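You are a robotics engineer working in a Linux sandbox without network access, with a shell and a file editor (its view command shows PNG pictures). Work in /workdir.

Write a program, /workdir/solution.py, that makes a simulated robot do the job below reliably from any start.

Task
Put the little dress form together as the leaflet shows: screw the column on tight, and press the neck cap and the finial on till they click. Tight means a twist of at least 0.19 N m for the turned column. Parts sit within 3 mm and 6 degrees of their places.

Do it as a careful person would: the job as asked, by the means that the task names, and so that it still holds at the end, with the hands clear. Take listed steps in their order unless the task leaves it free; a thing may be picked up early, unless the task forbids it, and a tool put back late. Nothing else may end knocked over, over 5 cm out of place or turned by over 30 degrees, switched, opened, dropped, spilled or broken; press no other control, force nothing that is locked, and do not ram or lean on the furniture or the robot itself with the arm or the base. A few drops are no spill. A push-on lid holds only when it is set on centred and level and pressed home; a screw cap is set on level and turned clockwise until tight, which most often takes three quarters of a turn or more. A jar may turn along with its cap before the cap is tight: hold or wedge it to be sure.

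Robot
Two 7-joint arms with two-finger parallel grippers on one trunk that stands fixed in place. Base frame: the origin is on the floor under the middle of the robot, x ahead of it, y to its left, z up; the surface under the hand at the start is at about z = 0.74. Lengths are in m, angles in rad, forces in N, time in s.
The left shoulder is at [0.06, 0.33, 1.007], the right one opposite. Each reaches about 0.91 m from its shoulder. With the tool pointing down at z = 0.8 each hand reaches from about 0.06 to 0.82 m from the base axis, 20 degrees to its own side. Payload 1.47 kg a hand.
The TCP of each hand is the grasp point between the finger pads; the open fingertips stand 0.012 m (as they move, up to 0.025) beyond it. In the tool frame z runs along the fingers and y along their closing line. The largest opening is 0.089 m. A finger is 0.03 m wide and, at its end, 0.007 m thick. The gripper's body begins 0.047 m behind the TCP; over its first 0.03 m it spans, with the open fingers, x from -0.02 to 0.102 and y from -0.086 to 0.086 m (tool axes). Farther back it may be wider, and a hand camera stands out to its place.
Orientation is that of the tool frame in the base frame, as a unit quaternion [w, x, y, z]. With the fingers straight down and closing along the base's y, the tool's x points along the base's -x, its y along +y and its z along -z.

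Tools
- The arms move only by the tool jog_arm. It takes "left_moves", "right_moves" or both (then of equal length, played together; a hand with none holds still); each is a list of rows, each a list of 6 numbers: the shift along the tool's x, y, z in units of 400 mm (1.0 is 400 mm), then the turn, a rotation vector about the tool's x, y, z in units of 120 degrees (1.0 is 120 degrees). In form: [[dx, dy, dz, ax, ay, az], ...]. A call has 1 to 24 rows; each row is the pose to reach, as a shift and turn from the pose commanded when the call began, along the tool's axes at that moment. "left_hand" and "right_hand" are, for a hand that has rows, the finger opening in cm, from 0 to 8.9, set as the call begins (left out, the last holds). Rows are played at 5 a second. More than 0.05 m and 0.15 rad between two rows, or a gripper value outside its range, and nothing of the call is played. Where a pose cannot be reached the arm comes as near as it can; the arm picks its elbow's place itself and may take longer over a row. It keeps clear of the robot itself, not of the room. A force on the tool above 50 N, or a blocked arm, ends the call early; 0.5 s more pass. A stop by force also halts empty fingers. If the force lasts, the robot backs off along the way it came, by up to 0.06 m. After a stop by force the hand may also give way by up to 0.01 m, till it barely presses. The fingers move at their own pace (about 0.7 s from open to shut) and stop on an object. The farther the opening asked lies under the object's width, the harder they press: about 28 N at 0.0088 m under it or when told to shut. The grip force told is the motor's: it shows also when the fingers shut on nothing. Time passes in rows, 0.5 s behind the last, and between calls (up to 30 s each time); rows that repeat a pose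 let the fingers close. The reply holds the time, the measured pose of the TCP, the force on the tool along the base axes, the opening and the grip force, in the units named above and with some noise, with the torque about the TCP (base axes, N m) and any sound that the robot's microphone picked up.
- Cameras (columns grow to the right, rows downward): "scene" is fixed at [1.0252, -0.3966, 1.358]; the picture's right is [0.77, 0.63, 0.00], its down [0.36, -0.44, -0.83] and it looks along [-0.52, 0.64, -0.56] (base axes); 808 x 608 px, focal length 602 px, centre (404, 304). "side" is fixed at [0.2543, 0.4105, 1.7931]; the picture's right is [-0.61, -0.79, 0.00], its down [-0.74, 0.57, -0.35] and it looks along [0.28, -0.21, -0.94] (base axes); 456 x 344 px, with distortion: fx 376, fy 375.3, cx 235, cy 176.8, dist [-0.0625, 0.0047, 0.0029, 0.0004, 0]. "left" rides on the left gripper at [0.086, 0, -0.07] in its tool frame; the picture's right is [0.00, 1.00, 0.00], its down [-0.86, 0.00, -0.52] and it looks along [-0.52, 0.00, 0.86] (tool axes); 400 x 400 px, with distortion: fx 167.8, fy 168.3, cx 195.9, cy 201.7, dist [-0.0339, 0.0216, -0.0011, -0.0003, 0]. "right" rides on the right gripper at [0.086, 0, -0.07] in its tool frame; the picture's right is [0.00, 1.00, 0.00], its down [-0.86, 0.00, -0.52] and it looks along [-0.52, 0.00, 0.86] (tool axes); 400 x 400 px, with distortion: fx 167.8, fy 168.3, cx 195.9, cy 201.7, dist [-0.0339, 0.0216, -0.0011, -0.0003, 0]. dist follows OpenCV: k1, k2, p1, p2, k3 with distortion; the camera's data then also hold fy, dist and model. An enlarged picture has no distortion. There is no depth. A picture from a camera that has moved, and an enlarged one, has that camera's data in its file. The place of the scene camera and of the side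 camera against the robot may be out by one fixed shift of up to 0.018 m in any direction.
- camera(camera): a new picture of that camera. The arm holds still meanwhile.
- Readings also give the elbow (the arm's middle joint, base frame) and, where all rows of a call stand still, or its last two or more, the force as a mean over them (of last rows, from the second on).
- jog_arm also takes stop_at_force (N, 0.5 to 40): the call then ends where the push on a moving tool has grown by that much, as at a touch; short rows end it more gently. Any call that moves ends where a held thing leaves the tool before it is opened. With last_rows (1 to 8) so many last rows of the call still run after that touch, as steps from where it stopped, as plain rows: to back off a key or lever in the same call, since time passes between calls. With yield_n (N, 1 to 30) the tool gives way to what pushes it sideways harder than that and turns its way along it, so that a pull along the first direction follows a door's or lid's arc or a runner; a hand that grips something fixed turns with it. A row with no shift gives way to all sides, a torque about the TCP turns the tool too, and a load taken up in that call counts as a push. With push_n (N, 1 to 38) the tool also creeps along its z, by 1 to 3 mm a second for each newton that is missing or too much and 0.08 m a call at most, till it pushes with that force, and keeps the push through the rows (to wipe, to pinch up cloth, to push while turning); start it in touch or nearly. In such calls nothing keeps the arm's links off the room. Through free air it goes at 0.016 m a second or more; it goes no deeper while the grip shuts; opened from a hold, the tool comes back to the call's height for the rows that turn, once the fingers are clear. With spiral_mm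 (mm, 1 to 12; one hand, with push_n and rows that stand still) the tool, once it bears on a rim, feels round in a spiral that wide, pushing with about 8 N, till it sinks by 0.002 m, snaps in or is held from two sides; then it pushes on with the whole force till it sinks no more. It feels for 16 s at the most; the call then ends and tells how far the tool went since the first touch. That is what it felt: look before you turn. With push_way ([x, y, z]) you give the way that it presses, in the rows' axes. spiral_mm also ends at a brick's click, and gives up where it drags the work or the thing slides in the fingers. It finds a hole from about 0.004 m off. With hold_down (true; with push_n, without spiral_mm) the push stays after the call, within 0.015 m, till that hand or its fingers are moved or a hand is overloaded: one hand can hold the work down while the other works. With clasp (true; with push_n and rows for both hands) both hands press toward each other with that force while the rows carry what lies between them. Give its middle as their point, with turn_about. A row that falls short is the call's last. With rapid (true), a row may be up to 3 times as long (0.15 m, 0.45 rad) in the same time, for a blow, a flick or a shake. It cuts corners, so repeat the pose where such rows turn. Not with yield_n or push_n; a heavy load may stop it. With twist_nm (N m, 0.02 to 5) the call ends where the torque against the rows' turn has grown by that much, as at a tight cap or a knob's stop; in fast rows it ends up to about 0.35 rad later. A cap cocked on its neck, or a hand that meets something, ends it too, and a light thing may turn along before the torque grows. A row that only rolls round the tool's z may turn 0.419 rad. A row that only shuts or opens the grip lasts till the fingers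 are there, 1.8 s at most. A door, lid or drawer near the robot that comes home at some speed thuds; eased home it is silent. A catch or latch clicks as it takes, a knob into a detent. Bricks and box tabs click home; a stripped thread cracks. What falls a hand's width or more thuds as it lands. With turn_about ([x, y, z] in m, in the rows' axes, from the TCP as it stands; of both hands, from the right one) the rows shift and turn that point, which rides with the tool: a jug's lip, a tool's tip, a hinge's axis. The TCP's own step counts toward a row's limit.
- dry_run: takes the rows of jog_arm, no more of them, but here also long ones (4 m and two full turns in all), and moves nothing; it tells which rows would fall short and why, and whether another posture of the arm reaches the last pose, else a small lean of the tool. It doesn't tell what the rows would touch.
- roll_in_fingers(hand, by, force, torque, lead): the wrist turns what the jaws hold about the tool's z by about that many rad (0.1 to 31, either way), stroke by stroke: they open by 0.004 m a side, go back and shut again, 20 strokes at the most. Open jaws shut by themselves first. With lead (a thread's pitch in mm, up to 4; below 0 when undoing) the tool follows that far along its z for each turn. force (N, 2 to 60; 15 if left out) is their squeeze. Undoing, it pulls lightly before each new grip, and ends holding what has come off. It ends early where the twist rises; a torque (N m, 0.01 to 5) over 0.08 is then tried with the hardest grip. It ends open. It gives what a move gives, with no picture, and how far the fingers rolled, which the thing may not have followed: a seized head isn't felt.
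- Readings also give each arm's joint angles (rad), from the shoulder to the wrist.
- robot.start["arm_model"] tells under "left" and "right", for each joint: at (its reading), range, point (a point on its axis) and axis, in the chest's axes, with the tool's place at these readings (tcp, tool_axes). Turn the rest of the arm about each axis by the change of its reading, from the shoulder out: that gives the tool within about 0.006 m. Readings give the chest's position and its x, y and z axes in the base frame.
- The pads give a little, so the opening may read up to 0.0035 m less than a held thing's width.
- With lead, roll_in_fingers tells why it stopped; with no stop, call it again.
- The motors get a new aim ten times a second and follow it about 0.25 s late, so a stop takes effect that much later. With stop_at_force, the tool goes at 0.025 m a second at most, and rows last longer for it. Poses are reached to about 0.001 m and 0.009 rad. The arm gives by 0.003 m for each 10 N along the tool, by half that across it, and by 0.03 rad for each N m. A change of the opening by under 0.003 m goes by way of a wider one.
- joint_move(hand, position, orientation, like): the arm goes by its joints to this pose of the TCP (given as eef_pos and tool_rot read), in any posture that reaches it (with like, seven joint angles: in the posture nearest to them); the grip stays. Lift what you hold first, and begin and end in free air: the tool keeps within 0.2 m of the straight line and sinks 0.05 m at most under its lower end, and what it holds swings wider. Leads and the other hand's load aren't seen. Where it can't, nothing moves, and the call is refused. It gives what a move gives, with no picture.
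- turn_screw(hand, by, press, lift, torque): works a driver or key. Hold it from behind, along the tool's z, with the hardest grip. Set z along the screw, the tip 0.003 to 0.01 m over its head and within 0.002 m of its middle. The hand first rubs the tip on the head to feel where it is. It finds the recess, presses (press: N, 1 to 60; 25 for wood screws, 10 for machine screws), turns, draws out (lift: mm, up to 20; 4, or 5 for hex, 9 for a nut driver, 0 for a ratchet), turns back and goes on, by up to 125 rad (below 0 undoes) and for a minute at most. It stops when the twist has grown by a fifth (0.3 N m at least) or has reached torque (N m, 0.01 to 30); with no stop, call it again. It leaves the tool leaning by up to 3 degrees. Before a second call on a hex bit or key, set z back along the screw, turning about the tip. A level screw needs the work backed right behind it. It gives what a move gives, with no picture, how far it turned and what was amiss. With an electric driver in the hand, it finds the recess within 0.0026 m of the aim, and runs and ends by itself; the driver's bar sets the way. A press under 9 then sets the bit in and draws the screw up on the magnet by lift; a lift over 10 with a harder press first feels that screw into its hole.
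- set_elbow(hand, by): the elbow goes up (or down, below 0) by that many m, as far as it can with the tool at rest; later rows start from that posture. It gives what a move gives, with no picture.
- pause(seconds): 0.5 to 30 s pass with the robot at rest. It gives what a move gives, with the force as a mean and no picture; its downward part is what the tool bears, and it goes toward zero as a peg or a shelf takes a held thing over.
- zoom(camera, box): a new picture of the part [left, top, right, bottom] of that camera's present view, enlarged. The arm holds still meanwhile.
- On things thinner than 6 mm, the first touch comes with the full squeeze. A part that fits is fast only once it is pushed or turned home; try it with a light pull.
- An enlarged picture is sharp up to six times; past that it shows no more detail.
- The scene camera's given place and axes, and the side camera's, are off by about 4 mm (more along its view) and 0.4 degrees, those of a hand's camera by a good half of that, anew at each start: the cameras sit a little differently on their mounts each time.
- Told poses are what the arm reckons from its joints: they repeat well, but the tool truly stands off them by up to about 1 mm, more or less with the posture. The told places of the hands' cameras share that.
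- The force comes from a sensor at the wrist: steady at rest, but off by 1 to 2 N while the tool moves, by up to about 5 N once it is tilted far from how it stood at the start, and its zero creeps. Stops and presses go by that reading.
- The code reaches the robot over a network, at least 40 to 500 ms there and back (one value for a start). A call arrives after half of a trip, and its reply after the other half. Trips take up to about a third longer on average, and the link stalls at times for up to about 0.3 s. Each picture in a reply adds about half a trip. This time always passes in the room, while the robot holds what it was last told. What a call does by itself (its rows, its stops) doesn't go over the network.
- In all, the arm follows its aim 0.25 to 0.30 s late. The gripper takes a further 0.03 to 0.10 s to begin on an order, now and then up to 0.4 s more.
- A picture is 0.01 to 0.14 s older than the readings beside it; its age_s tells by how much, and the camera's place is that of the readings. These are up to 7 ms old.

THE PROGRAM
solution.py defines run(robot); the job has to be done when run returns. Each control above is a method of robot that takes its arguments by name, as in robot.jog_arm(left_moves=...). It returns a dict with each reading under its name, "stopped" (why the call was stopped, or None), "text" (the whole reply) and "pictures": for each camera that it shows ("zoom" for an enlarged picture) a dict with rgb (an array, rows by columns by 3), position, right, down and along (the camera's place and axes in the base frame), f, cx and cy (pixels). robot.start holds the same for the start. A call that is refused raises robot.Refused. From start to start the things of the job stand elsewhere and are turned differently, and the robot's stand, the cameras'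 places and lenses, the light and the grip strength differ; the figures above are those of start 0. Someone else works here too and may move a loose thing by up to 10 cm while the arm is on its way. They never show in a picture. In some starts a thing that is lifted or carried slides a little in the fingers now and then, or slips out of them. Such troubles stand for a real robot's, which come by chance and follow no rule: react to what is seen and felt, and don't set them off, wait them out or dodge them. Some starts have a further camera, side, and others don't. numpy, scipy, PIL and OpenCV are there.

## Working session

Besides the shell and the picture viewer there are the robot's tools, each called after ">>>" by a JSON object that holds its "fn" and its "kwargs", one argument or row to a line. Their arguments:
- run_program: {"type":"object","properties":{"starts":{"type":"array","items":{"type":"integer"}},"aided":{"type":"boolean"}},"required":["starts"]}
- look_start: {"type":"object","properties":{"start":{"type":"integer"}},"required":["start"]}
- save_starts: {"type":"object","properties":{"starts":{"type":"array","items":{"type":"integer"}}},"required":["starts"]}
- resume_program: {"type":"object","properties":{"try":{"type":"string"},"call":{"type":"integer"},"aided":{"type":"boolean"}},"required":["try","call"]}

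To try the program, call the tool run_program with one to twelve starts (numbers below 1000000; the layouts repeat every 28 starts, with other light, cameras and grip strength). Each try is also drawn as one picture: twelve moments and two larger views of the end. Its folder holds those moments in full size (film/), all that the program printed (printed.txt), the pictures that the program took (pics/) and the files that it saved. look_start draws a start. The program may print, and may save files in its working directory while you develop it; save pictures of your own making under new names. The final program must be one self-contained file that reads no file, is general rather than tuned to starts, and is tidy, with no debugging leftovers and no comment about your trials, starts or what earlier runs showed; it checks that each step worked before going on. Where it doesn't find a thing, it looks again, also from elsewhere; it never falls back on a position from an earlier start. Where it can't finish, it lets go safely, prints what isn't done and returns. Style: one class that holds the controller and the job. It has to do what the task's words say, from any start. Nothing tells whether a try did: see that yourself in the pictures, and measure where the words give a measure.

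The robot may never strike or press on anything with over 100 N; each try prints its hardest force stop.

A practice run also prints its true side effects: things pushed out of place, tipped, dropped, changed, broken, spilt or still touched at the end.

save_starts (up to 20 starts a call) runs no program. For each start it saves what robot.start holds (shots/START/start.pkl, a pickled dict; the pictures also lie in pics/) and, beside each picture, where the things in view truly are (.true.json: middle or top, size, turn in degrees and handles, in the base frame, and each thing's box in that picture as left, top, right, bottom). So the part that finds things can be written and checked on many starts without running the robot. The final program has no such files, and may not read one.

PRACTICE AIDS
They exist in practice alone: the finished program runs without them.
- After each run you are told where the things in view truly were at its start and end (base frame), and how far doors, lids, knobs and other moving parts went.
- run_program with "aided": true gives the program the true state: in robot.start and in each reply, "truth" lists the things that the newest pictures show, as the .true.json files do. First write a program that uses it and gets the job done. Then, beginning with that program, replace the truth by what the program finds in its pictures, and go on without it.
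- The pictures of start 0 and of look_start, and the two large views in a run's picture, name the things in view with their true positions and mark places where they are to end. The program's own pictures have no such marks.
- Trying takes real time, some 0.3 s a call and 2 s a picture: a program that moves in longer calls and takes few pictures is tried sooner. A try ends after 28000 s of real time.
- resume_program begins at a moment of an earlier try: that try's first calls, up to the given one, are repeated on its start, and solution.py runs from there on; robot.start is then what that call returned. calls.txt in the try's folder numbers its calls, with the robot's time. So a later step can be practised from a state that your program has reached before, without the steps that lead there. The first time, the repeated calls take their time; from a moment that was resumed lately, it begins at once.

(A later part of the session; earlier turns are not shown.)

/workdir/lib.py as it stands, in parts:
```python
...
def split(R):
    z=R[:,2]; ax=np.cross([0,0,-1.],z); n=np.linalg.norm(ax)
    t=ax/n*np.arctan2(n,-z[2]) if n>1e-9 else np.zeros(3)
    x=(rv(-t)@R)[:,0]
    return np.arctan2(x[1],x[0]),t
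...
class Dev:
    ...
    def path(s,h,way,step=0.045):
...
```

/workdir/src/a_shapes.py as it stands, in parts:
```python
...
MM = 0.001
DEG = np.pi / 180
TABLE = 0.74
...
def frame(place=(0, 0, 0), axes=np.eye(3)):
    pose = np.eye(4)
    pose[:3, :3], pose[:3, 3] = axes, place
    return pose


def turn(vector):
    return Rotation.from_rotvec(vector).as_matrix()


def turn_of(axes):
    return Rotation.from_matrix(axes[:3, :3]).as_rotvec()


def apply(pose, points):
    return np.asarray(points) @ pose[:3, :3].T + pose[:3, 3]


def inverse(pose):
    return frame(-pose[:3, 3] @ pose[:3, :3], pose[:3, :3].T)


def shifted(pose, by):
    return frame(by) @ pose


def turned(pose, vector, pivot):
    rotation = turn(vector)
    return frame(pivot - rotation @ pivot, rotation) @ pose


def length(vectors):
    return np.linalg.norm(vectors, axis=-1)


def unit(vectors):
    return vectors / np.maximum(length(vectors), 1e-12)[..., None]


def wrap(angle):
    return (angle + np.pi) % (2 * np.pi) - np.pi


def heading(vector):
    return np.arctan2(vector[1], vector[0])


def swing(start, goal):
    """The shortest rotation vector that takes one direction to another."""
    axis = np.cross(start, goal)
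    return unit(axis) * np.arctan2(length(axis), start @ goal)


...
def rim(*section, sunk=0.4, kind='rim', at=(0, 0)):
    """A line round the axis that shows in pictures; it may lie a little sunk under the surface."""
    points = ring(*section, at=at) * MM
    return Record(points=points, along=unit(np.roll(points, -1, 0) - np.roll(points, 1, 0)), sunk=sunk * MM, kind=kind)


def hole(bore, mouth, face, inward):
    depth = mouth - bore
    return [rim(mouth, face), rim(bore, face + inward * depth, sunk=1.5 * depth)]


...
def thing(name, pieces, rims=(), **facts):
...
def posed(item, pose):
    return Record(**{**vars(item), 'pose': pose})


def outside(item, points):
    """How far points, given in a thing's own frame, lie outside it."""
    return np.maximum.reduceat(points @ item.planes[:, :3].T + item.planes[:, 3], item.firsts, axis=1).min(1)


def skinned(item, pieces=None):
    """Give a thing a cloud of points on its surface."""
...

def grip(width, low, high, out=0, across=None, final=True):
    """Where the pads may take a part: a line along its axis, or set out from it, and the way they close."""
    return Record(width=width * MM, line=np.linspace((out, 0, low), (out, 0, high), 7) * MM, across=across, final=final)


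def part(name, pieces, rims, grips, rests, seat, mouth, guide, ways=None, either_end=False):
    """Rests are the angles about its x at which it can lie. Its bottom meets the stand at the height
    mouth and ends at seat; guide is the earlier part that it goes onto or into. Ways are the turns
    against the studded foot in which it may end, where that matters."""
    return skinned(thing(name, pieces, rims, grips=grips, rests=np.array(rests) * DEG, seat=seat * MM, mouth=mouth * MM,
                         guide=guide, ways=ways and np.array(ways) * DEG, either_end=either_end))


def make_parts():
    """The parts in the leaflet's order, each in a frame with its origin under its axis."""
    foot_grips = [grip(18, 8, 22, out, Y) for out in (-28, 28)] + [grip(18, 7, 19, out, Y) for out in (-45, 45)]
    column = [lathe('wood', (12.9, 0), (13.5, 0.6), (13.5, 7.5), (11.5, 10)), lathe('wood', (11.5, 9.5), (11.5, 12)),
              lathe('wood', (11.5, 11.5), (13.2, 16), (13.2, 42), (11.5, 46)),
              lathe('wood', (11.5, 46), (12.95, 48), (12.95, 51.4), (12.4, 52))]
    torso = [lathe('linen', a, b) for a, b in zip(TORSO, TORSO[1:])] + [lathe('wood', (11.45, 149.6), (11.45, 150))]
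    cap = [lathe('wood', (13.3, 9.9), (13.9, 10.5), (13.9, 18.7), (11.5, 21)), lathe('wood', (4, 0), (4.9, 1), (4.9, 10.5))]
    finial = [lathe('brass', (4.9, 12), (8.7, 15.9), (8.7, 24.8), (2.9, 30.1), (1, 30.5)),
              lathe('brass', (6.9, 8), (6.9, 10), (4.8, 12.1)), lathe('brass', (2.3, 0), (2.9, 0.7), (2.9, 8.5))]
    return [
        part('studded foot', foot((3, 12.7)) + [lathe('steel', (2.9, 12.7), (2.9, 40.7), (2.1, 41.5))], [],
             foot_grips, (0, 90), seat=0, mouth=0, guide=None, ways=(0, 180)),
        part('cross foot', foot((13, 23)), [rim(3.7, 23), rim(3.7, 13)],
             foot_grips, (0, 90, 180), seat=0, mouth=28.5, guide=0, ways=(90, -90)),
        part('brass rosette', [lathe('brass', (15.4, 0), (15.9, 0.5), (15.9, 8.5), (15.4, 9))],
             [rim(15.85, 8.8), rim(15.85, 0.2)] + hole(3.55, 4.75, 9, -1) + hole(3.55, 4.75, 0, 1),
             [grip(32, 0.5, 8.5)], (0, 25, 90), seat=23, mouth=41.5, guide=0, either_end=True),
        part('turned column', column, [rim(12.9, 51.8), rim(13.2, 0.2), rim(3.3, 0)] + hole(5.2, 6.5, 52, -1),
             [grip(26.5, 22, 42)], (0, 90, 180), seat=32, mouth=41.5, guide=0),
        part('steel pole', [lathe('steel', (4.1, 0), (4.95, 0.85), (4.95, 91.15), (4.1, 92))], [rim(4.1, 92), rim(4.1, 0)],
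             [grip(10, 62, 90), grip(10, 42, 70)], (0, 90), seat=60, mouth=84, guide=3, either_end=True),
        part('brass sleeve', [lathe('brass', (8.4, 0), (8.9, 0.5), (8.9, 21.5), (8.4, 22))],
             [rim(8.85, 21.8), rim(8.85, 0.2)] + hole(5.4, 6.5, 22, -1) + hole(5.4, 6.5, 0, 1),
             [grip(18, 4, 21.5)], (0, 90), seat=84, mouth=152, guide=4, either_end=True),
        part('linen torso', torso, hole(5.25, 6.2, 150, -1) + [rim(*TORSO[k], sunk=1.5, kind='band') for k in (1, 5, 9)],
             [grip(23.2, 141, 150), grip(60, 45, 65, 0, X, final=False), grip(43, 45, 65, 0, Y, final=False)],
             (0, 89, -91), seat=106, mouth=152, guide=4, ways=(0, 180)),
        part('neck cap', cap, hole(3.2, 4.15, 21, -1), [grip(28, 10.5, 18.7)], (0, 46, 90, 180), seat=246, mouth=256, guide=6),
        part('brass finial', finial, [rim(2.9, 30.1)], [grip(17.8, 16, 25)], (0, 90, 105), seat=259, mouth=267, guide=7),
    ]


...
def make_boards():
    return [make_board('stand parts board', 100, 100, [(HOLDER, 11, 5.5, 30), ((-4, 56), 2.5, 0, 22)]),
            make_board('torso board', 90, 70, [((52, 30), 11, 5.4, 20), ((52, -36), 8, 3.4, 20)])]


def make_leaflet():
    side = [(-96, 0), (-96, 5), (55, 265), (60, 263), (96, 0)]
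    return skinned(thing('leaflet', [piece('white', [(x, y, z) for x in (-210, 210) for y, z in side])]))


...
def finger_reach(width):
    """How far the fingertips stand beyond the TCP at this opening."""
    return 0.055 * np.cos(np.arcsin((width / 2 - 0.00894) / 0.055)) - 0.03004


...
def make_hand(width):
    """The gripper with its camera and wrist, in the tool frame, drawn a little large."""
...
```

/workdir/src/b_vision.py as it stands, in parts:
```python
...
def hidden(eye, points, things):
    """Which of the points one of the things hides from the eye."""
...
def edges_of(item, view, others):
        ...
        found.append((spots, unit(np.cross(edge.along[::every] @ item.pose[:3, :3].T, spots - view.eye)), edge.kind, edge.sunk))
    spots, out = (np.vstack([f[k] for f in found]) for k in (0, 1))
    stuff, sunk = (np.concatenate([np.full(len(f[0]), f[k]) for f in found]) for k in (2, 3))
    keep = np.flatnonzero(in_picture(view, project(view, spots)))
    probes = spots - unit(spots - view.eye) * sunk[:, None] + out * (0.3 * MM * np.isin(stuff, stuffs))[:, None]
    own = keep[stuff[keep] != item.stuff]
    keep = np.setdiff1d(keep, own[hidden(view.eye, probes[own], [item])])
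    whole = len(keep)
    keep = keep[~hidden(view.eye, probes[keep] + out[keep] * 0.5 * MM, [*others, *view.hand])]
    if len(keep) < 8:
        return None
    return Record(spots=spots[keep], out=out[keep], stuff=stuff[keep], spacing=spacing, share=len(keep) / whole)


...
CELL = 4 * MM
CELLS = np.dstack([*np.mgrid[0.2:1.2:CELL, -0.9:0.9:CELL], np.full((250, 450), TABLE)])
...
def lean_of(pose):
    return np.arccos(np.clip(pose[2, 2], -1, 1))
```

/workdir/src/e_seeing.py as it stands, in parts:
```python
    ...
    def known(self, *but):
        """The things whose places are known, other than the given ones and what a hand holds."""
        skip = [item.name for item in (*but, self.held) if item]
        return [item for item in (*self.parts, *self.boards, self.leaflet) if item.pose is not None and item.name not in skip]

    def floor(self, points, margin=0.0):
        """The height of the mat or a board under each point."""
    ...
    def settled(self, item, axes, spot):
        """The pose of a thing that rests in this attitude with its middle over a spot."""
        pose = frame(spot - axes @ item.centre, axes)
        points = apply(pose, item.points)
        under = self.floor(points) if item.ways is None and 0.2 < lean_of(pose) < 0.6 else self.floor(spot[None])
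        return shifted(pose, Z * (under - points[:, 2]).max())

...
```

View /workdir/start0/pics/000_scene.png

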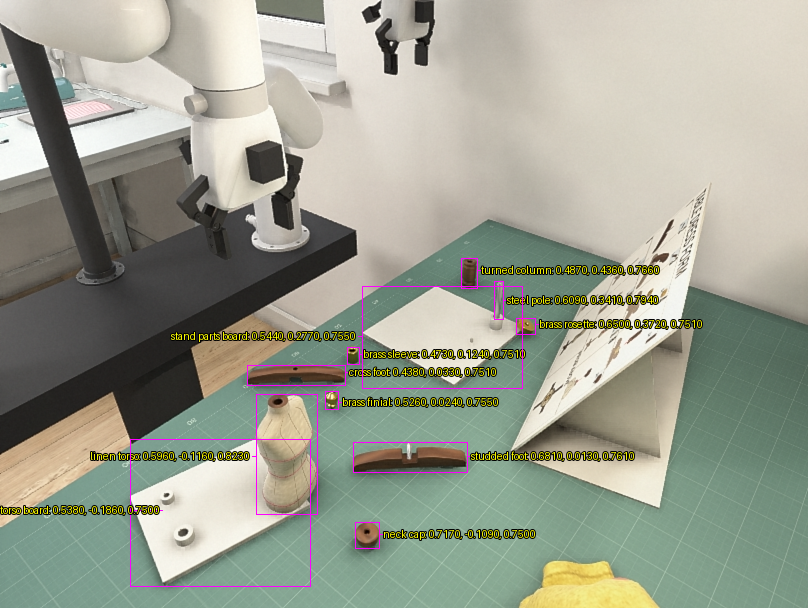

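```bash
cd /workdir && python - <<'E'
import re
p='src/a_shapes.py'; s=open(p).read()
s=s.replace('''def heading(vector):
    return np.arctan2(vector[1], vector[0])
''','''def heading(vectors):
    return np.arctan2(vectors[..., 1], vectors[..., 0])


def ramp(value, start, end):
    return np.clip((value - start) / (end - start), 0, 1)
''')
s=s.replace('''def grip(width, low, high, out=0, across=None, final=True):
    """Where the pads may take a part: a line along its axis, or set out from it, and the way they close."""
    return Record(width=width * MM, line=np.linspace((out, 0, low), (out, 0, high), 7) * MM, across=across, final=final)


def part(name, pieces, rims, grips, rests, seat, mouth, guide, ways=None, either_end=False):
    """Rests are the angles about its x at which it can lie. Its bottom meets the stand at the height
    mouth and ends at seat; guide is the earlier part that it goes onto or into. Ways are the turns
    against the studded foot in which it may end, where that matters."""
    return skinned(thing(name, pieces, rims, grips=grips, rests=np.array(rests) * DEG, seat=seat * MM, mouth=mouth * MM,
                         guide=guide, ways=ways and np.array(ways) * DEG, either_end=either_end))
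''','''def grip(low, high, out=0):
    """Where the pads may take a part: a line along its axis, or set out from it."""
    return np.linspace((out, 0, low), (out, 0, high), 15) * MM


def part(name, pieces, rims, width, grips, rests, seat, mouth, guide, ways=None, either_end=False, joint=None):
    """Rests are the angles about its x at which it can lie. Its bottom meets the stand at the height
    mouth and ends at seat; guide is the earlier part that it goes onto or into. Ways are the turns
    against the studded foot in which it may end, where that matters."""
    return skinned(thing(name, pieces, rims, width=width * MM, grips=grips, rests=np.array(rests) * DEG, seat=seat * MM,
                         mouth=mouth * MM, guide=guide, ways=ways and np.array(ways) * DEG, either_end=either_end,
                         joint=joint))
''')
s=s.replace("foot_grips = [grip(18, 8, 22, out, Y) for out in (-28, 28)] + [grip(18, 7, 19, out, Y) for out in (-45, 45)]",
            "foot_grips = [grip(6, 22, out) for out in (-30, 30)] + [grip(6, 19, out) for out in (-46, 46)]")
s=s.replace("             foot_grips, (0, 90), seat=0","             18, foot_grips, (0, 90), seat=0").replace("             foot_grips, (0, 90, 180)","             18, foot_grips, (0, 90, 180)")
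s=s.replace("[grip(32, 0.5, 8.5)]","32, [grip(0.5, 8.5)]").replace("[grip(26.5, 22, 42)], (0, 90, 180), seat=32, mouth=41.5, guide=0)","26.5, [grip(20, 42)], (0, 90, 180), seat=32, mouth=41.5, guide=0, joint='thread')")
s=s.replace("[grip(10, 62, 90), grip(10, 42, 70)]","10, [grip(62, 90), grip(42, 70)]").replace("[grip(18, 4, 21.5)]","18, [grip(2, 21.5)]")
s=s.replace('''             [grip(23.2, 141, 150), grip(60, 45, 65, 0, X, final=False), grip(43, 45, 65, 0, Y, final=False)],
             (0, 89, -91), seat=106''','''             23.2, [grip(139, 150)], (0, 89, -91), seat=106''')
s=s.replace("hole(3.2, 4.15, 21, -1), [grip(28, 10.5, 18.7)], (0, 46, 90, 180), seat=246, mouth=256, guide=6)","hole(3.2, 4.15, 21, -1),\n             28, [grip(10.5, 18.7)], (0, 46, 90, 180), seat=246, mouth=256, guide=6, joint='snap')")
s=s.replace("[rim(2.9, 30.1)], [grip(17.8, 16, 25)], (0, 90, 105), seat=259, mouth=267, guide=7)","[rim(2.9, 30.1)],\n             17.8, [grip(16, 25)], (0, 90, 105), seat=259, mouth=267, guide=7, joint='snap')")
# lines for the notches
s=s.replace('''def hole(bore''','''def creases(xs, z):
    """Lines across a foot, at the edges of its notch."""
    return [Record(points=np.linspace((x, -8, z), (x, 8, z), 21) * MM, along=np.tile(Y, (21, 1)), sunk=0.5 * MM, kind='rim')
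            for x in xs]


def hole(bore''')
s=s.replace("(2.1, 41.5))], [],","(2.1, 41.5))],\n             creases((-9.4, 9.4), 23) + [rim(2.5, 41.2)],").replace("[rim(3.7, 23), rim(3.7, 13)],","[rim(3.7, 23), rim(3.7, 13)] + creases((-9.4, 9.4), 3),")
open(p,'w').write(s)
p='src/b_vision.py'; s=open(p).read()
s=s.replace("keep = keep[~hidden(view.eye, probes[keep] + out[keep] * 0.5 * MM, [*others, *view.hand])]",
"screens = [other for other in (*others, *view.hand) if other.name != item.name]\n    keep = keep[~hidden(view.eye, probes[keep] + out[keep] * 0.5 * MM, screens)]")
s+='''

def middle_of(item):
    return apply(item.pose, item.centre)


def cell_of(points):
    return tuple(np.moveaxis(np.clip(np.round((points - CELLS[0, 0])[..., :2] / CELL), 0, np.subtract(CELLS.shape[:2], 1)), -1, 0)
                 .astype(int))


# ---------------------------------------------------------------- arms

SIDES = {'left': 1, 'right': -1}
REACH = 0.632        # from shoulder to wrist
LIFT = 25 * MM       # how far a part is lifted before it is carried
HOVER = 12 * MM      # how far over its mouth a part is lined up
STANDOFF = 40 * MM   # how far back the hand waits before it goes round a part
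SLACK = 14 * MM      # how much wider than a part the fingers open
AMPLE = 30 * MM      # room beyond which more is of no use


def aimed(place, yaw, lean=(0, 0)):
    """A tool pose: fingers down and camera toward yaw, then leant about a level axis."""
    return frame(place, turn((*lean[:2], 0)) @ turn(Z * yaw) @ np.diag([1, -1, -1]))


def yaw_of(tools):
    x, z = tools[..., :3, 0], tools[..., :3, 2]
    return heading(x + z * x[..., 2:] / np.maximum(1 - z[..., 2:], 1e-6))


def backed(tool, by):
    return shifted(tool, -by * tool[:3, 2])


def wrist_of(tools, shoulder):
    place, z = tools[..., :3, 3], tools[..., :3, 2]
    out = (place - shoulder) * (1, 1, 0)
    return place - 0.247 * z - 0.076 * unit(out - z * (out * z).sum(-1, keepdims=True))


def elbow_of(wrist, shoulder):
    """Where the elbow is when it stands as high as it can."""
    span, line = length(wrist - shoulder), unit(wrist - shoulder)
    along = min((span ** 2 + 0.298 ** 2 - 0.351 ** 2) / (2 * span), 0.298)
    return shoulder + along * line + np.sqrt(0.298 ** 2 - along ** 2) * unit(Z - line * line[2])


def off_line(points, start, end):
    share = np.clip((points - start) @ (end - start) / length(end - start) ** 2, 0, 1)
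    return length(points - start - share[..., None] * (end - start))


def strain(tools, shoulder):
    """How awkward tool poses are for the arm; without end where they are beyond it."""
    tilt = np.arccos(np.clip(-tools[..., 2, 2], -1, 1))
    roll = abs(wrap(yaw_of(tools) - heading(tools[..., :3, 3] - shoulder)))
    stretch = length(wrist_of(tools, shoulder) - shoulder)
    camera_low = np.maximum(-tools[..., 2, 0], 0)
    cost = 0.6 * tilt + 1.2 * tilt ** 2 + 2 * camera_low ** 2 + 0.06 * roll ** 2 + ramp(stretch, REACH - 0.03, REACH) * 0.4
    return np.where((stretch < REACH) & (stretch > 0.2) & (tilt < 61 * DEG) & (roll < 2.8 - 0.5 * tilt), cost, np.inf)


def between(start, goal, step):
    """Tool poses from one stance to another; a stance is place, lean and yaw."""
    change = goal - start
    count = int(max(length(change[:3]) / step, (length(change[3:5]) + abs(change[5])) / 0.135)) + 1
    return [aimed(stance[:3], stance[5], stance[3:5]) for stance in np.linspace(start, goal, count + 1)[1:]]


def crowding(room):
    """What it costs to work with so little room."""
    return np.inf if room < 3 * MM else max(1.5 - room / (10 * MM), 0) ** 2


def distance_to(model, pose, points):
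    local = apply(inverse(pose), points)
    local = local[((local > model.low - AMPLE) & (local < model.high + AMPLE)).all(1)]
    return outside(model, local).min(initial=AMPLE)


def cloud_of(things):
    return np.vstack([np.empty((0, 3)), *(apply(item.pose, item.cloud) for item in things)])


def holds_on(item, pitch):
    """Tool poses in a part's frame, closing along its y at this pitch, with what each costs for its small grip."""
    axes, tip, found = turn(Y * pitch) @ np.diag([-1, 1, -1]), finger_reach(item.width), []
    for line, aside, depth in product(item.grips, (0, -5, 5, -10, 10), (-4, -1, 1, 2.5, 4, 6, 8, 11, 15, 20)):
        middle = line.mean(0)
        tool = frame(middle - axes @ (aside * MM, 0, tip - depth * MM), axes)
        x, _, z = apply(inverse(tool), line).T
        inside = np.minimum(14.8 * MM - abs(x), tip - 1.1 * MM - z)
        pad = ramp(inside, 0, 1.5 * MM).mean() * length(line[-1] - line[0])
        if pad > 3 * MM and distance_to(make_hand(item.width + 5 * MM), tool, item.cloud) > 1.2 * MM:
            lever = abs(middle[0]) / 0.1 + 0.3 * (middle[0] * axes[0, 0] > 0)
            found.append((8 * MM / pad + abs(aside) / 25 + abs(depth) / 80 + lever, tool))
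    return found
'''
open(p,'w').write(s)
E
cat > src/c_moving.py <<'E'


# ---------------------------------------------------------------- the job

class Setback(Exception):
    """A step did not go as it should."""


class DressFormJob:

    def __init__(self, robot):
        start = robot.start
        self.robot, self.readings, self.heard = robot, dict(start), ''
        self.shoulders = {hand: np.add(start['chest position'], start['arm_model'][hand]['point'][0]) for hand in SIDES}
        self.cameras = {}
        for hand in SIDES:
            picture = start['pictures'][hand]
            pose = frame(picture['position'], np.c_[picture['right'], picture['down'], picture['along']])
            self.cameras[hand] = Record(lens=picture, mount=inverse(self.tool(hand)) @ pose, error=np.zeros(3), mat=None)
        self.parts, self.boards, self.leaflet = make_parts(), make_boards(), make_leaflet()
        self.table = np.array([[0.3, -0.6], [1.1, 0.6]])
        self.hand = 'left'    # the hand at work
        self.held = None      # the part in that hand
        self.hold = None      # that part's pose in the tool frame
        self.site = None      # where the studded foot is to stand
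        self.placed = 0       # how many parts are together
        self.refusals = []    # grasps that came to nothing

    # ------------------------------------------------------------ readings and moves

    def call(self, name, **arguments):
        reply = getattr(self.robot, name)(**arguments)
        self.readings.update(reply)
        self.heard += ''.join(line for line in reply['text'].splitlines() if 'heard' in line)
        return reply

    def read(self, name, hand=None):
        return np.array(self.readings[f'{hand or self.hand}_{name}'])

    def tool(self, hand=None):
        axes = Rotation.from_quat(np.roll(self.read('tool_rot', hand), -1)).as_matrix()
        return frame(self.read('eef_pos', hand), axes)

    def opening(self):
        return round(float(self.read('grip_width')), 4)

    def stance(self, tool=None):
        """Place, lean and yaw of a pose, or of the hand as it is; the yaw is counted as the wrist has to roll."""
        wound = 0 if tool is not None else self.read('joint angles')[6] * SIDES[self.hand]
        tool = self.tool() if tool is None else tool
        middle = heading(tool[:3, 3] - self.shoulders[self.hand]) + wound
        return np.r_[tool[:3, 3], swing(-Z, tool[:3, 2])[:2], middle + wrap(yaw_of(tool) - middle)]

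    def jog(self, poses, width=None, **options):
        """One call that takes the hand through these poses; tells why it stopped, if it did."""
        steps = inverse(self.tool()) @ np.array(poses)
        options[self.hand + '_moves'] = [np.r_[step[:3, 3] / 0.4, turn_of(step) / (120 * DEG)].tolist() for step in steps]
        if width is not None:
            options[self.hand + '_hand'] = float(np.clip(width * 100, 0, 8.9))
        stopped = self.call('jog_arm', **options)['stopped']
        if self.held:
            self.held.pose = self.tool() @ self.hold
            if self.opening() < 0.4 * self.held.width:
                lost, self.held = self.held, None
                raise Setback(f'the {lost.name} slipped out of the fingers')
        return stopped

    def play(self, poses, width=None):
        """Go through poses in free air."""
        for first in range(0, len(poses), 20):
            some = poses[first:first + 20]
            stopped = self.jog(some, None if first else width)
            miss = inverse(self.tool()) @ some[-1]
            if stopped or length(miss[:3, 3]) > 10 * MM or length(turn_of(miss)) > 0.06:
                raise Setback(f'the {self.hand} hand did not get there: {stopped or "out of reach"}')

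    def line(self, goal, step):
        start, end = self.stance(), self.stance(goal)
        end[5] = start[5] + wrap(end[5] - start[5])
        return between(start, end, step)

    def move(self, goal, width=None, step=0.025):
        """A short, straight move."""
        self.play(self.line(goal, step), width)

    def move_exactly(self, goal):
        for _ in range(3):
            self.move(goal)
            miss = inverse(self.tool()) @ goal
            if length(miss[:3, 3]) < 0.35 * MM and length(turn_of(miss)) < 0.004:
                break

    def feel(self, goal, force, step=2.5 * MM):
        """Creep straight toward a pose; tells whether something stopped the hand on the way."""
        poses = self.line(goal, step)
        return any(self.jog(poses[first:first + 24], stop_at_force=force) for first in range(0, len(poses), 24))

    def set_fingers(self, width):
        self.jog([self.tool()], width)

    def raise_elbow(self):
        shoulder = self.shoulders[self.hand]
        if length(self.read('elbow') - elbow_of(wrist_of(self.tool(), shoulder), shoulder)) > 0.06:
            self.call('set_elbow', hand=self.hand, by=0.15)

    def travel(self, goal, width=None):
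        """Go to a pose by a way that is clear."""
        for leg in self.route(goal, max(width or 0, self.opening())):
            self.play(leg, width)
            width = None
        self.raise_elbow()

    def rest_of(self, hand):
        return aimed((0.35, 0.33 * SIDES[hand], 1.09), 0)

    def use(self, hand):
        """Set this hand to work, with the other one out of the way."""
        if hand != self.hand:
            self.travel(self.rest_of(self.hand))
            self.hand = hand
E
cat > src/d_planning.py <<'E'

    # ------------------------------------------------------------ room, routes and grasps

    def room(self, hand, tools, width, points, hold=None):
        """The least room that an arm, and the held part at this hold, has in any of these poses.

        Things count by the points on them. The mat and the boards are known more exactly, so room over them counts threefold.
        """
        model, shoulder, least = make_hand(round(width, 3)), self.shoulders[hand], AMPLE
        tall = points[points[:, 2] > TABLE + 0.1]
        for tool in tools:
            for shape, pose in [(model, tool)] + ([] if hold is None else [(self.held, tool @ hold)]):
                corners = apply(pose, shape.cloud if shape is model else shape.points)
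                least = min(least, 3 * (corners[:, 2] - self.floor(corners, 4 * MM)).min(),
                            corners[:, 1].min() - self.table[0, 1], self.table[1, 1] - corners[:, 1].max())
                if least > 0:
                    least = min(least, distance_to(shape, pose, points))
            wrist = wrist_of(tool, shoulder)
            least = min(least, off_line(tall, wrist, elbow_of(wrist, shoulder)).min(initial=1) - 0.07,
                        min(wrist[1] - self.table[0, 1], self.table[1, 1] - wrist[1]) - 0.07)
            if least <= 0:
                break
        return least

    def drawn_in(self, stance):
        """A stance, drawn toward the shoulder as far as it takes to be in reach."""
        shoulder, stance = self.shoulders[self.hand], stance.copy()
        for _ in range(40):
            if length(wrist_of(aimed(stance[:3], stance[5], stance[3:5]), shoulder) - shoulder) < REACH + 4 * MM:
                break
            stance[:2] -= 5 * MM * unit(stance[:2] - shoulder[:2])
        return stance

    def route(self, goal, width):
        """Legs that lead up, across and down to a pose, as low as leaves room."""
        start, end = self.stance(), self.stance(goal)
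        points, hold = cloud_of(self.known()), self.hold if self.held else None
        at_ends = min(self.room(self.hand, [tool], width, points, hold) for tool in (self.tool(), goal))
        aside, lowest, best = np.r_[unit(np.cross(end[:3] - start[:3], Z)), 0, 0, 0], max(start[2], end[2]), None
        rises = np.arange(0, max(1.14 - lowest, 0.05), 0.02)
        for rise, detour in sorted(product(rises, (0, 0.08, -0.08, 0.16, -0.16)), key=lambda way: way[0] + abs(way[1])):
            tops = [np.r_[stance[:2], lowest + rise, stance[3:]] for stance in (start, end)]
            tops[1:1] = [(tops[0] + tops[1]) / 2 + aside * detour] if detour else []
            corners = [start, *map(self.drawn_in, tops), end]
            legs = [between(a, b, 0.02) for a, b in zip(corners, corners[1:])]
            spare = self.room(self.hand, legs[0][-1:] + sum(legs[1:-1], []), width, points, hold) - 20 * MM
            if best is None or spare > best[0]:
                spare = min(spare, self.room(self.hand, legs[0] + legs[-1], width, points, hold) - min(at_ends - MM, 5 * MM))
                best = max(best or (-1,), (spare, corners), key=lambda way: way[0])
            if best[0] >= 0:
                break
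        if best[0] < -14 * MM:
            raise Setback(f'the {self.hand} hand has no clear way')
        return [between(a, b, 0.04) for a, b in zip(best[1], best[1][1:]) if length(b - a) > MM]

    def viewpoint(self, point, like, distance, skip=()):
        """A tool pose, as like the given one as may be, from which the camera looks down on a point."""
        stance, mount, shoulder = self.stance(like), self.cameras[self.hand].mount, self.shoulders[self.hand]
        out, options = unit((point - shoulder) * (1, 1, 0)), []
        for spin, share, back, side, far in product((0, 0.7, -0.7, 1.5, -1.5), (1, 0.5, 0), (0, 0.3, 0.6, -0.3),
                                                    (0, 0.3, -0.3), (1, 1.3, 1.7, 2.3)):
            axes = aimed(point, stance[5] + spin, stance[3:5] * share)[:3, :3]
            ray = unit(back * out + side * np.cross(Z, out) - Z)
            tool = frame(point - ray * distance * far - axes @ mount[:3, 3], axes)
            x, y, z = ray @ axes
            if -0.12 < -x / z < 0.65 and abs(y / z) < 0.5 and np.isfinite(strain(tool, shoulder)):
                options.append((0.5 * abs(spin) + 0.3 * (1 - share) + 1.5 * np.hypot(back, side) + far, tool))
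        points, hold = cloud_of(self.known()), self.hold if self.held else None
        screens = [item for item in self.known() if item.name not in [other.name for other in skip]]
        marks = point + 6 * MM * np.array([X, -X, Y, -Y])
        for _, tool in sorted(options, key=lambda option: option[0]):
            load = [posed(self.held, tool @ hold)] if self.held else []
            if not hidden((tool @ mount)[:3, 3], marks, screens + load).any() and \
                    self.room(self.hand, [tool], self.opening(), points, hold) > 18 * MM:
                return tool
        raise Setback(f'the {self.hand} hand has nowhere to look from')

    def placing(self, hand, item, hold, aim):
        """The cheapest of an aim's poses for a part in this hold: cost and pose."""
        tools = aim.poses @ inverse(hold)
        costs = aim.costs + np.maximum(*(strain(frame(Z * up) @ tools, self.shoulders[hand]) for up in (0, aim.rise)))
        costs[-tools[:, 2, 2] < np.cos(aim.tilt)] = np.inf
        best = np.inf, None
        for k in np.argsort(costs):
            if costs[k] >= best[0]:
                break
            ways = [([shifted(tools[k], Z * up) for up in (0, aim.rise / 2, aim.rise)], item.width + 4 * MM),
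                    ([backed(tools[k], by) for by in (0, STANDOFF / 2, STANDOFF)], item.width + SLACK)]
            room = min(min(self.room(hand, way, width, aim.around), 3 * self.room(hand, way, width, aim.stand))
                       for way, width in ways)
            best = min(best, (costs[k] + crowding(room), aim.poses[k]), key=lambda option: option[0])
        return best

    def grasp_options(self, item, cants):
        """Every grasp that an arm can reach, cheapest first. Cant is a tilt across the pads that the part gives way to."""
        flip = turned(np.eye(4), X * np.pi, item.centre)
        spins = (0, np.pi) if 'foot' in item.name else heading(item.pose[2]) + np.arange(24) * 15 * DEG
        options = []
        for pitch in np.arange(-180, 180, 7.5) * DEG:
            holds = None
            for pose, spin, cant in product([item.pose, item.pose @ flip][:1 + item.either_end], spins, cants):
                spun = frame(axes=turn(Z * spin))
                base = turned(pose @ spun, (pose @ spun)[:3, :3] @ turn(Y * pitch) @ X * cant, apply(pose, item.grips[0].mean(0) * Z))
                if base[2, :3] @ turn(Y * pitch) @ Z < 0.48:
                    continue
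                if holds is None:
                    holds = holds_on(item, pitch)
                if not holds:
                    break
                tools = base @ np.array([tool for _, tool in holds])
                for hand, shoulder in self.shoulders.items():
                    costs = np.maximum(strain(tools, shoulder), strain(frame(Z * 2 * LIFT) @ tools, shoulder))
                    costs += 3 * abs(cant) + 0.25 * (hand != self.hand) + 2 * tools[:, 2, 1] ** 2
                    options += [Record(cost=costs[k] + holds[k][0], hand=hand, tool=tools[k],
                                       hold=inverse(holds[k][1] if item.ways is None else spun @ holds[k][1]))
                                for k in np.flatnonzero(np.isfinite(costs))]
        return sorted(options, key=lambda option: option.cost)

    def grasp(self, item, aim, cants=(0,), ignore=()):
        """The best grasp by which a part can be taken to an aim, if there is one."""
        around, own = cloud_of(self.known(item, *ignore)), cloud_of([item])
        best, placings = Record(cost=np.inf), {}
        for option in self.grasp_options(item, cants):
            if option.cost + aim.costs.min() >= best.cost:
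                break
            key = option.hand, option.hold.round(4).tobytes()
            way = [backed(option.tool, by) for by in (0, STANDOFF / 2, STANDOFF)]
            if option.cost + placings.get(key, (0,))[0] >= best.cost:
                continue
            room = self.room(option.hand, [option.tool, shifted(option.tool, Z * LIFT)], item.width, around)
            if room > 3 * MM:
                room = min(room, self.room(option.hand, way, item.width + SLACK, around),
                           4 * self.room(option.hand, way, item.width + SLACK, own))
            option.cost += crowding(room) + sum(1.5 for hand, tool in self.refusals if hand == option.hand and
                                                length(tool[:3, 3] - option.tool[:3, 3]) < 0.03 and
                                                length(turn_of(inverse(tool) @ option.tool)) < 0.5)
            if option.cost < best.cost:
                if key not in placings:
                    placings[key] = self.placing(option.hand, item, option.hold, aim)
                option.cost += placings[key][0]
                best = min(best, option, key=lambda grasp: grasp.cost)
        return best if np.isfinite(best.cost) else None

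    # ------------------------------------------------------------ where parts are to go

    def aim(self, item, poses, rise, costs=0.0, tilt=np.pi / 2, seat=False):
        """Poses at which a part may be put from so far above, with what stands round them."""
        stand = self.parts[:self.placed] if seat else []
        return Record(poses=np.array(poses), costs=np.zeros(len(poses)) + costs, rise=rise, tilt=tilt, seat=seat,
                      stand=cloud_of(stand), around=cloud_of(self.known(item, *stand)))

    def seat_of(self, item, yaw):
        if item.guide is None:
            return frame(self.site[:3, 3], turn(Z * yaw))
        guide = self.parts[item.guide]
        return frame(apply(guide.pose, Z * guide.high[2]) + Z * (item.seat - guide.seat - guide.high[2]), turn(Z * yaw))

    def aim_at_seat(self, item):
        along = heading((self.parts[0].pose if self.placed else self.site)[:3, 0])
        yaws = np.arange(24) * 15 * DEG if item.ways is None else along + item.ways
        return self.aim(item, [self.seat_of(item, yaw) for yaw in yaws], item.mouth - item.seat + HOVER + 10 * MM,
                        tilt=4 * DEG if item.joint == 'thread' else np.pi / 2, seat=True)

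    def space(self, things):
        """For each cell of the table, how far it is from these things and from the table's edge."""
        free = np.uint8(((CELLS[..., :2] > self.table[0]) & (CELLS[..., :2] < self.table[1])).all(-1))
        for item in things:
            cv2.fillConvexPoly(free, cv2.convexHull(np.int32(np.c_[cell_of(apply(item.pose, item.points))[::-1]])), 0)
        return cv2.distanceTransform(free, cv2.DIST_L2, 5) * CELL

    def trouble(self, item, places, sites):
        """How awkward it is to bring a part from places to a stand at sites, and how much nearer it is than is good."""
        height = TABLE + item.mouth + item.high[2] + 0.29 - self.shoulders['left'][2]
        limit, fetches, brings = 0.076 + np.sqrt(REACH ** 2 - height ** 2), [], []
        for shoulder in self.shoulders.values():
            to_part, to_site = (places - shoulder)[..., :2], (sites - shoulder)[..., :2]
            behind = ramp(length(to_part) - length(to_site), -0.1, 0)
            in_line = ramp(abs(np.sin(heading(to_part) - heading(to_site))) * length(to_site), 0.15, 0.11)
            fetches.append(1.5 * ramp(length(to_part), 0.64, 0.8) + 9 * ramp(length(to_part), 0.82, 0.88) +
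                           4 * behind * in_line * (item.joint == 'snap'))
            brings.append(np.maximum(length(to_site) - limit + 0.03, 0) ** 2 / 0.05 ** 2)
        direct = np.minimum(*(fetch + bring for fetch, bring in zip(fetches, brings)))
        keep = 0.135 if item.stuff == 'linen' else 0.1 if item.joint == 'snap' else 0.06
        return np.minimum(direct, np.minimum(*fetches) + np.minimum(*brings) + 2.5), keep - length((places - sites)[..., :2])

    def choose_site(self):
        """Where the stand is best built, and which parts are in the way there."""
        foot, spots = self.parts[0], CELLS[::2, ::2].reshape(-1, 3)
        spots = spots[(spots[:, 0] > self.table[0, 0]) & (spots[:, 0] < 0.75) & (abs(spots[:, 1]) < 0.3)]
        sites = np.array([(*spot, yaw) for spot, yaw in product(spots, np.arange(12) * 15 * DEG)] +
                         [(*foot.pose[:2, 3], TABLE, heading(foot.pose[:3, 0]))])
        ways = sites[:, 3:] + np.arange(4) * np.pi / 2
        arms = np.stack([np.cos(ways), np.sin(ways), 0 * ways], -1)[:, :, None] * np.linspace(0.01, 0.07, 6)[:, None]
        under = cell_of(sites[:, None, :3] + arms.reshape(len(sites), -1, 3))
        clear = self.space([item for item in (*self.boards, self.leaflet) if item.pose is not None])[under].min(1) - 9 * MM
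        cost, blocked = 50 * (clear < 7 * MM) + ramp(clear, 25 * MM, 7 * MM), []
        cost[-1] += 50 * (lean_of(foot.pose) > 1.5 * DEG) - 1.5
        cost += self.trouble(foot, middle_of(foot), sites[:, :3])[0]
        loose = [item for item in self.parts[1:] if item.pose is not None]
        for item in loose:
            trouble, too_near = self.trouble(item, middle_of(item), sites[:, :3])
            too_near = np.maximum(too_near, 22 * MM - self.space([item])[under].min(1))
            cost += trouble + ramp(too_near, -25 * MM, 0) + (too_near > 0) * (2.5 if item.joint == 'snap' else 1.5)
            blocked.append(too_near > 0)
        best = cost.argmin()
        self.site = frame(sites[best, :3], turn(Z * sites[best, 3]))
        return [item for item, near in zip(loose, blocked) if near[best]]

    def aim_aside(self, item, rests=(0,)):
        """Free places on the mat from which a part can well be taken to the stand."""
        stand = [posed(foot, self.site @ frame(axes=turn(Z * foot.ways[0]))) for foot in self.parts[:2]]
        others = self.known(item)
        own = length(item.points[:, :2]).max() if rests == (0,) else item.radius
        clear = self.space([*others, *(foot for foot in stand if foot.name != item.name)]) - own
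        trouble, too_near = self.trouble(item, CELLS, self.site[:3, 3])
        tall = self.space([other for other in others if apply(other.pose, other.points)[:, 2].max() > TABLE + 0.08])
        cost = trouble + 9 * ramp(clear, 20 * MM, 8 * MM) + 2 * ramp(clear, 60 * MM, 15 * MM) + 2 * length(CELLS - middle_of(item))
        cost += 2 * ramp(too_near, -40 * MM, 0) + 9 * (too_near > 0) + 1.5 * ramp(tall, 0.12, 0.05)
        cost += 0.6 * sum(ramp(length((CELLS - shoulder)[..., :2]), 0.62, 0.8) for shoulder in self.shoulders.values())
        cost[clear < 8 * MM] = np.inf
        poses, costs = [], []
        for _ in range(4):
            cell = np.unravel_index(cost.argmin(), cost.shape)
            for yaw, rest in product(np.arange(12) * 30 * DEG, rests):
                poses.append(self.settled(item, turn(Z * yaw) @ turn(Y * rest), CELLS[cell]))
                costs.append(cost[cell])
            cost[length(CELLS - CELLS[cell]) < 0.08] = np.inf
        return self.aim(item, poses, LIFT, costs)
E
cat > build.py <<'E'
import glob,sys
s=''.join(open(f).read() for f in sorted(glob.glob('/workdir/src/[a-z]_*.py')))
open('/workdir/job.py','w').write(s)
if 'final' in sys.argv: open('/workdir/solution.py','w').write(s)
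E
cat > plan0.py <<'E'
import sys,pickle,json,time,glob
sys.path.insert(0,'/workdir')
from job import *
def truth_pose(it,t):
    R=turn(Z*np.radians(t['yaw']))
    c=np.array(t['centre'])
    if t.get('tilt',0)>10:
        R=R@turn(Y*np.radians(t['tilt'])) if 'torso' not in it.name else R@turn(X*np.radians(t['tilt']))
    return frame(c-R@it.centre,R) if hasattr(it,'ways') else frame([c[0],c[1],TABLE],R)
def layout(n):
    T={}
    for f in glob.glob(f'/workdir/shots/{n}/pics/*.true.json'):
        d=json.load(open(f)); d=d if isinstance(d,list) else d.get('things',d)
        for t in d: T[t['name']]=t
    return T
def desc(j,g):
    if g is None: return 'NONE'
    t=np.degrees(np.arccos(-g.tool[2,2])); r=np.degrees(wrap(yaw_of(g.tool)-heading(g.tool[:3,3]-j.shoulders[g.hand])))
    tip=apply(inverse(g.hold),Z*finger_reach(g.w))*1000
    return f"{g.hand[0]} c{g.cost:.1f} t{t:.0f} r{r:.0f} tip{tip[0]:.0f},{tip[2]:.0f}"
if __name__=='__main__':
  for n in map(int,sys.argv[1:]):
    j=DressFormJob(Record(start=pickle.load(open(f'/workdir/shots/{n}/start.pkl','rb')))); T=layout(n)
    for it in (*j.parts,*j.boards): it.pose=truth_pose(it,T[it.name])
    if 'leaflet' in T: j.leaflet.pose=truth_pose(j.leaflet,T['leaflet'])
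    near=min(0.46,min(middle_of(p)[0] for p in j.parts)-0.06); near=max(v for v in (0.35,0.41,0.46) if v<=near+0.011)
    j.table=np.array([[near,-0.65],[1.1,0.56]]); t0=time.time()
    way=j.choose_site(); print(n,'near',near,'site',j.site[:2,3].round(3),round(np.degrees(heading(j.site[:3,0]))),'keep' if length(j.site[:2,3]-j.parts[0].pose[:2,3])<0.002 else '','aside',[p.name for p in way],'%.1fs'%(time.time()-t0))
    out=[]
    def aside(p):
        a=j.aim_aside(p); g=j.grasp(p,a)
        if g: g.w=p.width; p.pose=j.placing(g.hand,p,g.hold,a)[1]; j.hand=g.hand
        out.append(f"[aside {p.name.split()[1]} {desc(j,g)} -> {p.pose[:2,3].round(2)}]")
    for p in way: aside(p)
    for p in j.parts:
        t0=time.time(); a=j.aim_at_seat(p); g=j.grasp(p,a)
        if g is None: aside(p); a=j.aim_at_seat(p); g=j.grasp(p,a)
        if g: g.w=p.width; j.hand=g.hand
        p.pose=j.placing(g.hand,p,g.hold,a)[1] if g else a.poses[0]; j.placed+=1
        out.append(f"{p.name.split()[1][:4]} {desc(j,g)} {time.time()-t0:.0f}s")
    print('   '+' | '.join(out))
E
export OMP_NUM_THREADS=1 OPENBLAS_NUM_THREADS=1; python build.py; (timeout 550 python plan0.py 0 2 4 6 8 10 12 > tmp/p0.txt 2>&1 & timeout 550 python plan0.py 1 3 5 7 9 11 13 > tmp/p1.txt 2>&1; wait); cat tmp/p0.txt tmp/p1.txt
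```

```text
/workdir/plan0.py:18: RuntimeWarning: invalid value encountered in arccos
  t=np.degrees(np.arccos(-g.tool[2,2])); r=np.degrees(wrap(yaw_of(g.tool)-heading(g.tool[:3,3]-j.shoulders[g.hand])))
0 near 0.35 site [0.648 0.14 ] 75  aside [] 0.6s
   foot l c1.4 t0 r72 tip-30,6 3s | foot l c1.4 t0 r76 tip-30,6 3s | rose l c4.6 t12 r-39 tip-10,6 7s | colu l c0.5 t0 r5 tip0,20 1s | pole l c0.5 t0 r-3 tip0,41 2s | slee l c0.7 t0 r-4 tip0,6 1s | tors l c1.4 t8 r11 tip-1,139 1s | cap l c2.4 t23 r-0 tip-2,9 3s | fini l c1.2 t7 r-7 tip-1,15 1s
2 near 0.41 site [ 0.528 -0.028] 15  aside [] 0.5s
   foot l c1.5 t0 r-49 tip-30,6 3s | foot l c1.2 t0 r90 tip30,6 2s | rose l c3.2 tnan r4 tip0,3 20s | colu l c0.9 t0 r49 tip0,25 6s | pole l c0.5 tnan r-1 tip0,41 2s | slee r c1.7 t15 r1 tip-1,8 3s | tors r c1.4 t8 r17 tip-1,139 1s | cap r c1.1 t0 r2 tip0,7 1s | fini r c1.2 t0 r4 tip0,13 1s
4 near 0.41 site [0.504 0.02 ] 45  aside [] 0.4s
   foot l c1.3 t0 r-90 tip30,6 3s | foot l c1.2 t0 r98 tip-30,6 2s | rose l c5.0 t11 r-70 tip9,1 11s | colu l c0.5 tnan r4 tip0,20 1s | pole l c0.5 t0 r5 tip0,41 2s | slee l c0.7 t0 r-5 tip0,6 1s | tors r c1.1 t0 r-30 tip0,136 1s | cap r c1.1 t0 r-5 tip0,7 0s | fini r c1.0 t0 r-13 tip0,13 0s
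6 near 0.46 site [ 0.584 -0.052] 45  aside ['cross foot'] 0.3s
   [aside foot l c2.9 t0 r-134 tip-30,6 -> [0.6 0.4]] | foot r c1.4 t0 r74 tip30,6 2s | foot l c1.2 t0 r-8 tip-30,6 1s | rose l c3.0 t0 r-23 tip0,3 7s | colu l c0.5 tnan r8 tip0,20 1s | pole l c0.5 t0 r-2 tip0,41 1s | slee r c1.6 t0 r10 tip0,6 38s | tors r c1.0 t0 r61 tip0,136 1s | cap r c1.5 t0 r-4 tip-10,7 1s | fini r c1.0 t0 r2 tip0,13 1s
8 near 0.41 site [ 0.562 -0.095] 137 keep aside [] 0.5s
   foot l c1.0 t0 r-3 tip30,6 3s | foot l c1.3 t0 r91 tip-30,8 3s | rose l c3.1 t0 r72 tip0,3 7s | [aside column l c2.0 t15 r3 tip-3,20 -> [0.56 0.  ]] | colu l c0.5 t0 r3 tip0,20 11s | pole l c0.5 t0 r-6 tip0,41 2s | slee l c0.9 t8 r-4 tip-1,8 2s | tors l c4.9 t31 r-134 tip-2,151 8s | cap r c1.7 t8 r-1 tip-6,7 0s | fini r c1.0 t0 r6 tip0,13 0s
10 near 0.35 site [ 0.552 -0.084] 75  aside [] 0.4s
   foot l c1.1 t0 r32 tip-30,6 3s | foot r c2.0 t7 r-10 tip-31,6 3s | rose r c3.0 t0 r4 tip0,3 14s | [aside column r c4.8 t30 r-105 tip-2,30 -> [0.44 0.01]] | colu r c0.5 tnan r3 tip0,20 15s | pole l c0.7 t0 r-6 tip0,61 2s | slee l c1.1 t8 r-2 tip-1,8 2s | tors r c1.1 t0 r3 tip0,136 1s | cap r c1.1 t0 r2 tip0,7 1s | fini r c1.0 t0 r-5 tip0,13 1s
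12 near 0.46 site [ 0.584 -0.052] 15  aside [] 0.4s
   foot l c1.1 t0 r-67 tip-30,6 2s | foot r c2.7 t23 r2 tip-28,10 3s | rose l c3.3 t0 r-13 tip0,3 8s | colu r c0.8 t0 r3 tip0,20 1s | pole l c0.7 t0 r6 tip0,61 2s | slee l c0.7 t0 r-29 tip0,6 2s | tors r c1.1 t0 r3 tip0,136 1s | cap r c1.9 t0 r-3 tip0,12 2s | fini r c1.5 t15 r-7 tip-2,15 1s
/workdir/plan0.py:18: RuntimeWarning: invalid value encountered in arccos
  t=np.degrees(np.arccos(-g.tool[2,2])); r=np.degrees(wrap(yaw_of(g.tool)-heading(g.tool[:3,3]-j.shoulders[g.hand])))
1 near 0.35 site [ 0.472 -0.1  ] 0  aside [] 0.6s
   foot l c1.1 t0 r72 tip-30,6 3s | foot l c1.1 tnan r32 tip30,6 2s | rose l c3.0 t0 r-10 tip0,3 19s | colu l c0.5 t0 r-4 tip0,20 1s | pole l c0.5 tnan r7 tip0,41 2s | slee l c0.7 t0 r8 tip0,6 1s | tors l c1.4 t8 r-34 tip1,137 1s | cap r c1.3 t0 r-5 tip0,7 1s | fini r c1.3 t8 r-41 tip-1,15 2s
3 near 0.35 site [ 0.48  -0.028] 15  aside [] 0.6s
   foot l c1.1 t0 r69 tip-30,6 3s | foot l c1.3 tnan r43 tip-30,6 3s | rose l c3.3 t0 r-7 tip0,3 9s | colu l c0.5 t0 r-4 tip0,20 1s | pole l c0.5 t0 r5 tip0,41 2s | slee l c0.7 t0 r3 tip0,6 1s | tors r c1.2 t0 r43 tip0,136 1s | cap r c1.6 t8 r70 tip-6,7 1s | fini r c1.0 t0 r-6 tip0,13 0s
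5 near 0.41 site [0.576 0.02 ] 15  aside ['linen torso'] 0.4s
   [aside torso r c3.4 t8 r-6 tip1,137 -> [ 0.66 -0.37]] | foot r c2.3 t23 r-22 tip28,10 3s | foot l c1.3 t0 r-36 tip-30,6 2s | rose l c3.0 t0 r1 tip0,3 17s | colu l c0.5 t0 r3 tip0,20 1s | pole l c0.5 t0 r-2 tip0,41 1s | slee l c0.7 t0 r2 tip0,6 1s | tors r c1.3 t8 r19 tip1,137 1s | cap r c1.3 t7 r5 tip-1,9 1s | fini r c1.2 t8 r-4 tip-1,15 1s
7 near 0.41 site [0.504 0.044] 45  aside ['linen torso'] 0.3s
   [aside torso r c2.6 t0 r-6 tip0,136 -> [ 0.53 -0.37]] | foot l c1.6 t8 r16 tip-29,6 2s | foot l c1.3 t0 r36 tip-46,6 2s | rose r c3.2 t0 r2 tip0,3 8s | colu l c0.8 t0 r7 tip0,20 1s | pole l c0.5 t0 r2 tip0,41 1s | slee l c0.7 t0 r-14 tip0,6 1s | tors r c1.1 t0 r-10 tip0,136 1s | cap r c1.4 t7 r-21 tip1,9 2s | fini r c1.0 t0 r4 tip0,13 0s
9 near 0.35 site [ 0.448 -0.116] 45  aside [] 0.4s
   foot r c1.2 t0 r-10 tip-30,6 2s | foot r c1.1 t0 r7 tip-30,6 2s | rose r c3.0 t0 r-7 tip0,3 19s | colu l c0.8 t0 r6 tip0,20 1s | pole l c0.5 t0 r-5 tip0,41 3s | slee l c1.1 t8 r24 tip-1,6 8s | tors r c1.5 t8 r-5 tip1,137 1s | cap r c1.4 t8 r-16 tip1,9 1s | fini r c1.0 t0 r6 tip0,13 1s
11 near 0.35 site [0.464 0.06 ] 15  aside [] 0.4s
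   foot l c1.1 t0 r-36 tip30,6 3s | foot l c1.1 t0 r55 tip-30,6 3s | rose l c3.0 t0 r2 tip0,3 11s | colu l c0.5 tnan r-4 tip0,20 1s | pole l c0.5 t0 r-3 tip0,41 2s | slee l c0.7 t0 r-6 tip0,6 2s | tors r c1.1 tnan r-20 tip0,137 1s | cap r c1.1 t0 r-5 tip0,7 1s | fini r c1.0 t0 r6 tip0,13 1s
13 near 0.41 site [0.504 0.028] 45  aside [] 0.5s
   foot l c1.1 t0 r-25 tip-30,6 3s | foot l c1.2 t0 r-99 tip-30,6 2s | rose l c3.2 t0 r7 tip0,3 9s | colu l c0.5 t0 r-2 tip0,20 1s | pole l c0.5 t0 r-6 tip0,41 2s | slee l c0.7 t0 r-3 tip0,6 1s | tors r c1.2 t0 r40 tip0,136 1s | cap r c1.6 t15 r0 tip-2,9 1s | fini r c1.0 t0 r1 tip0,13 1s
```

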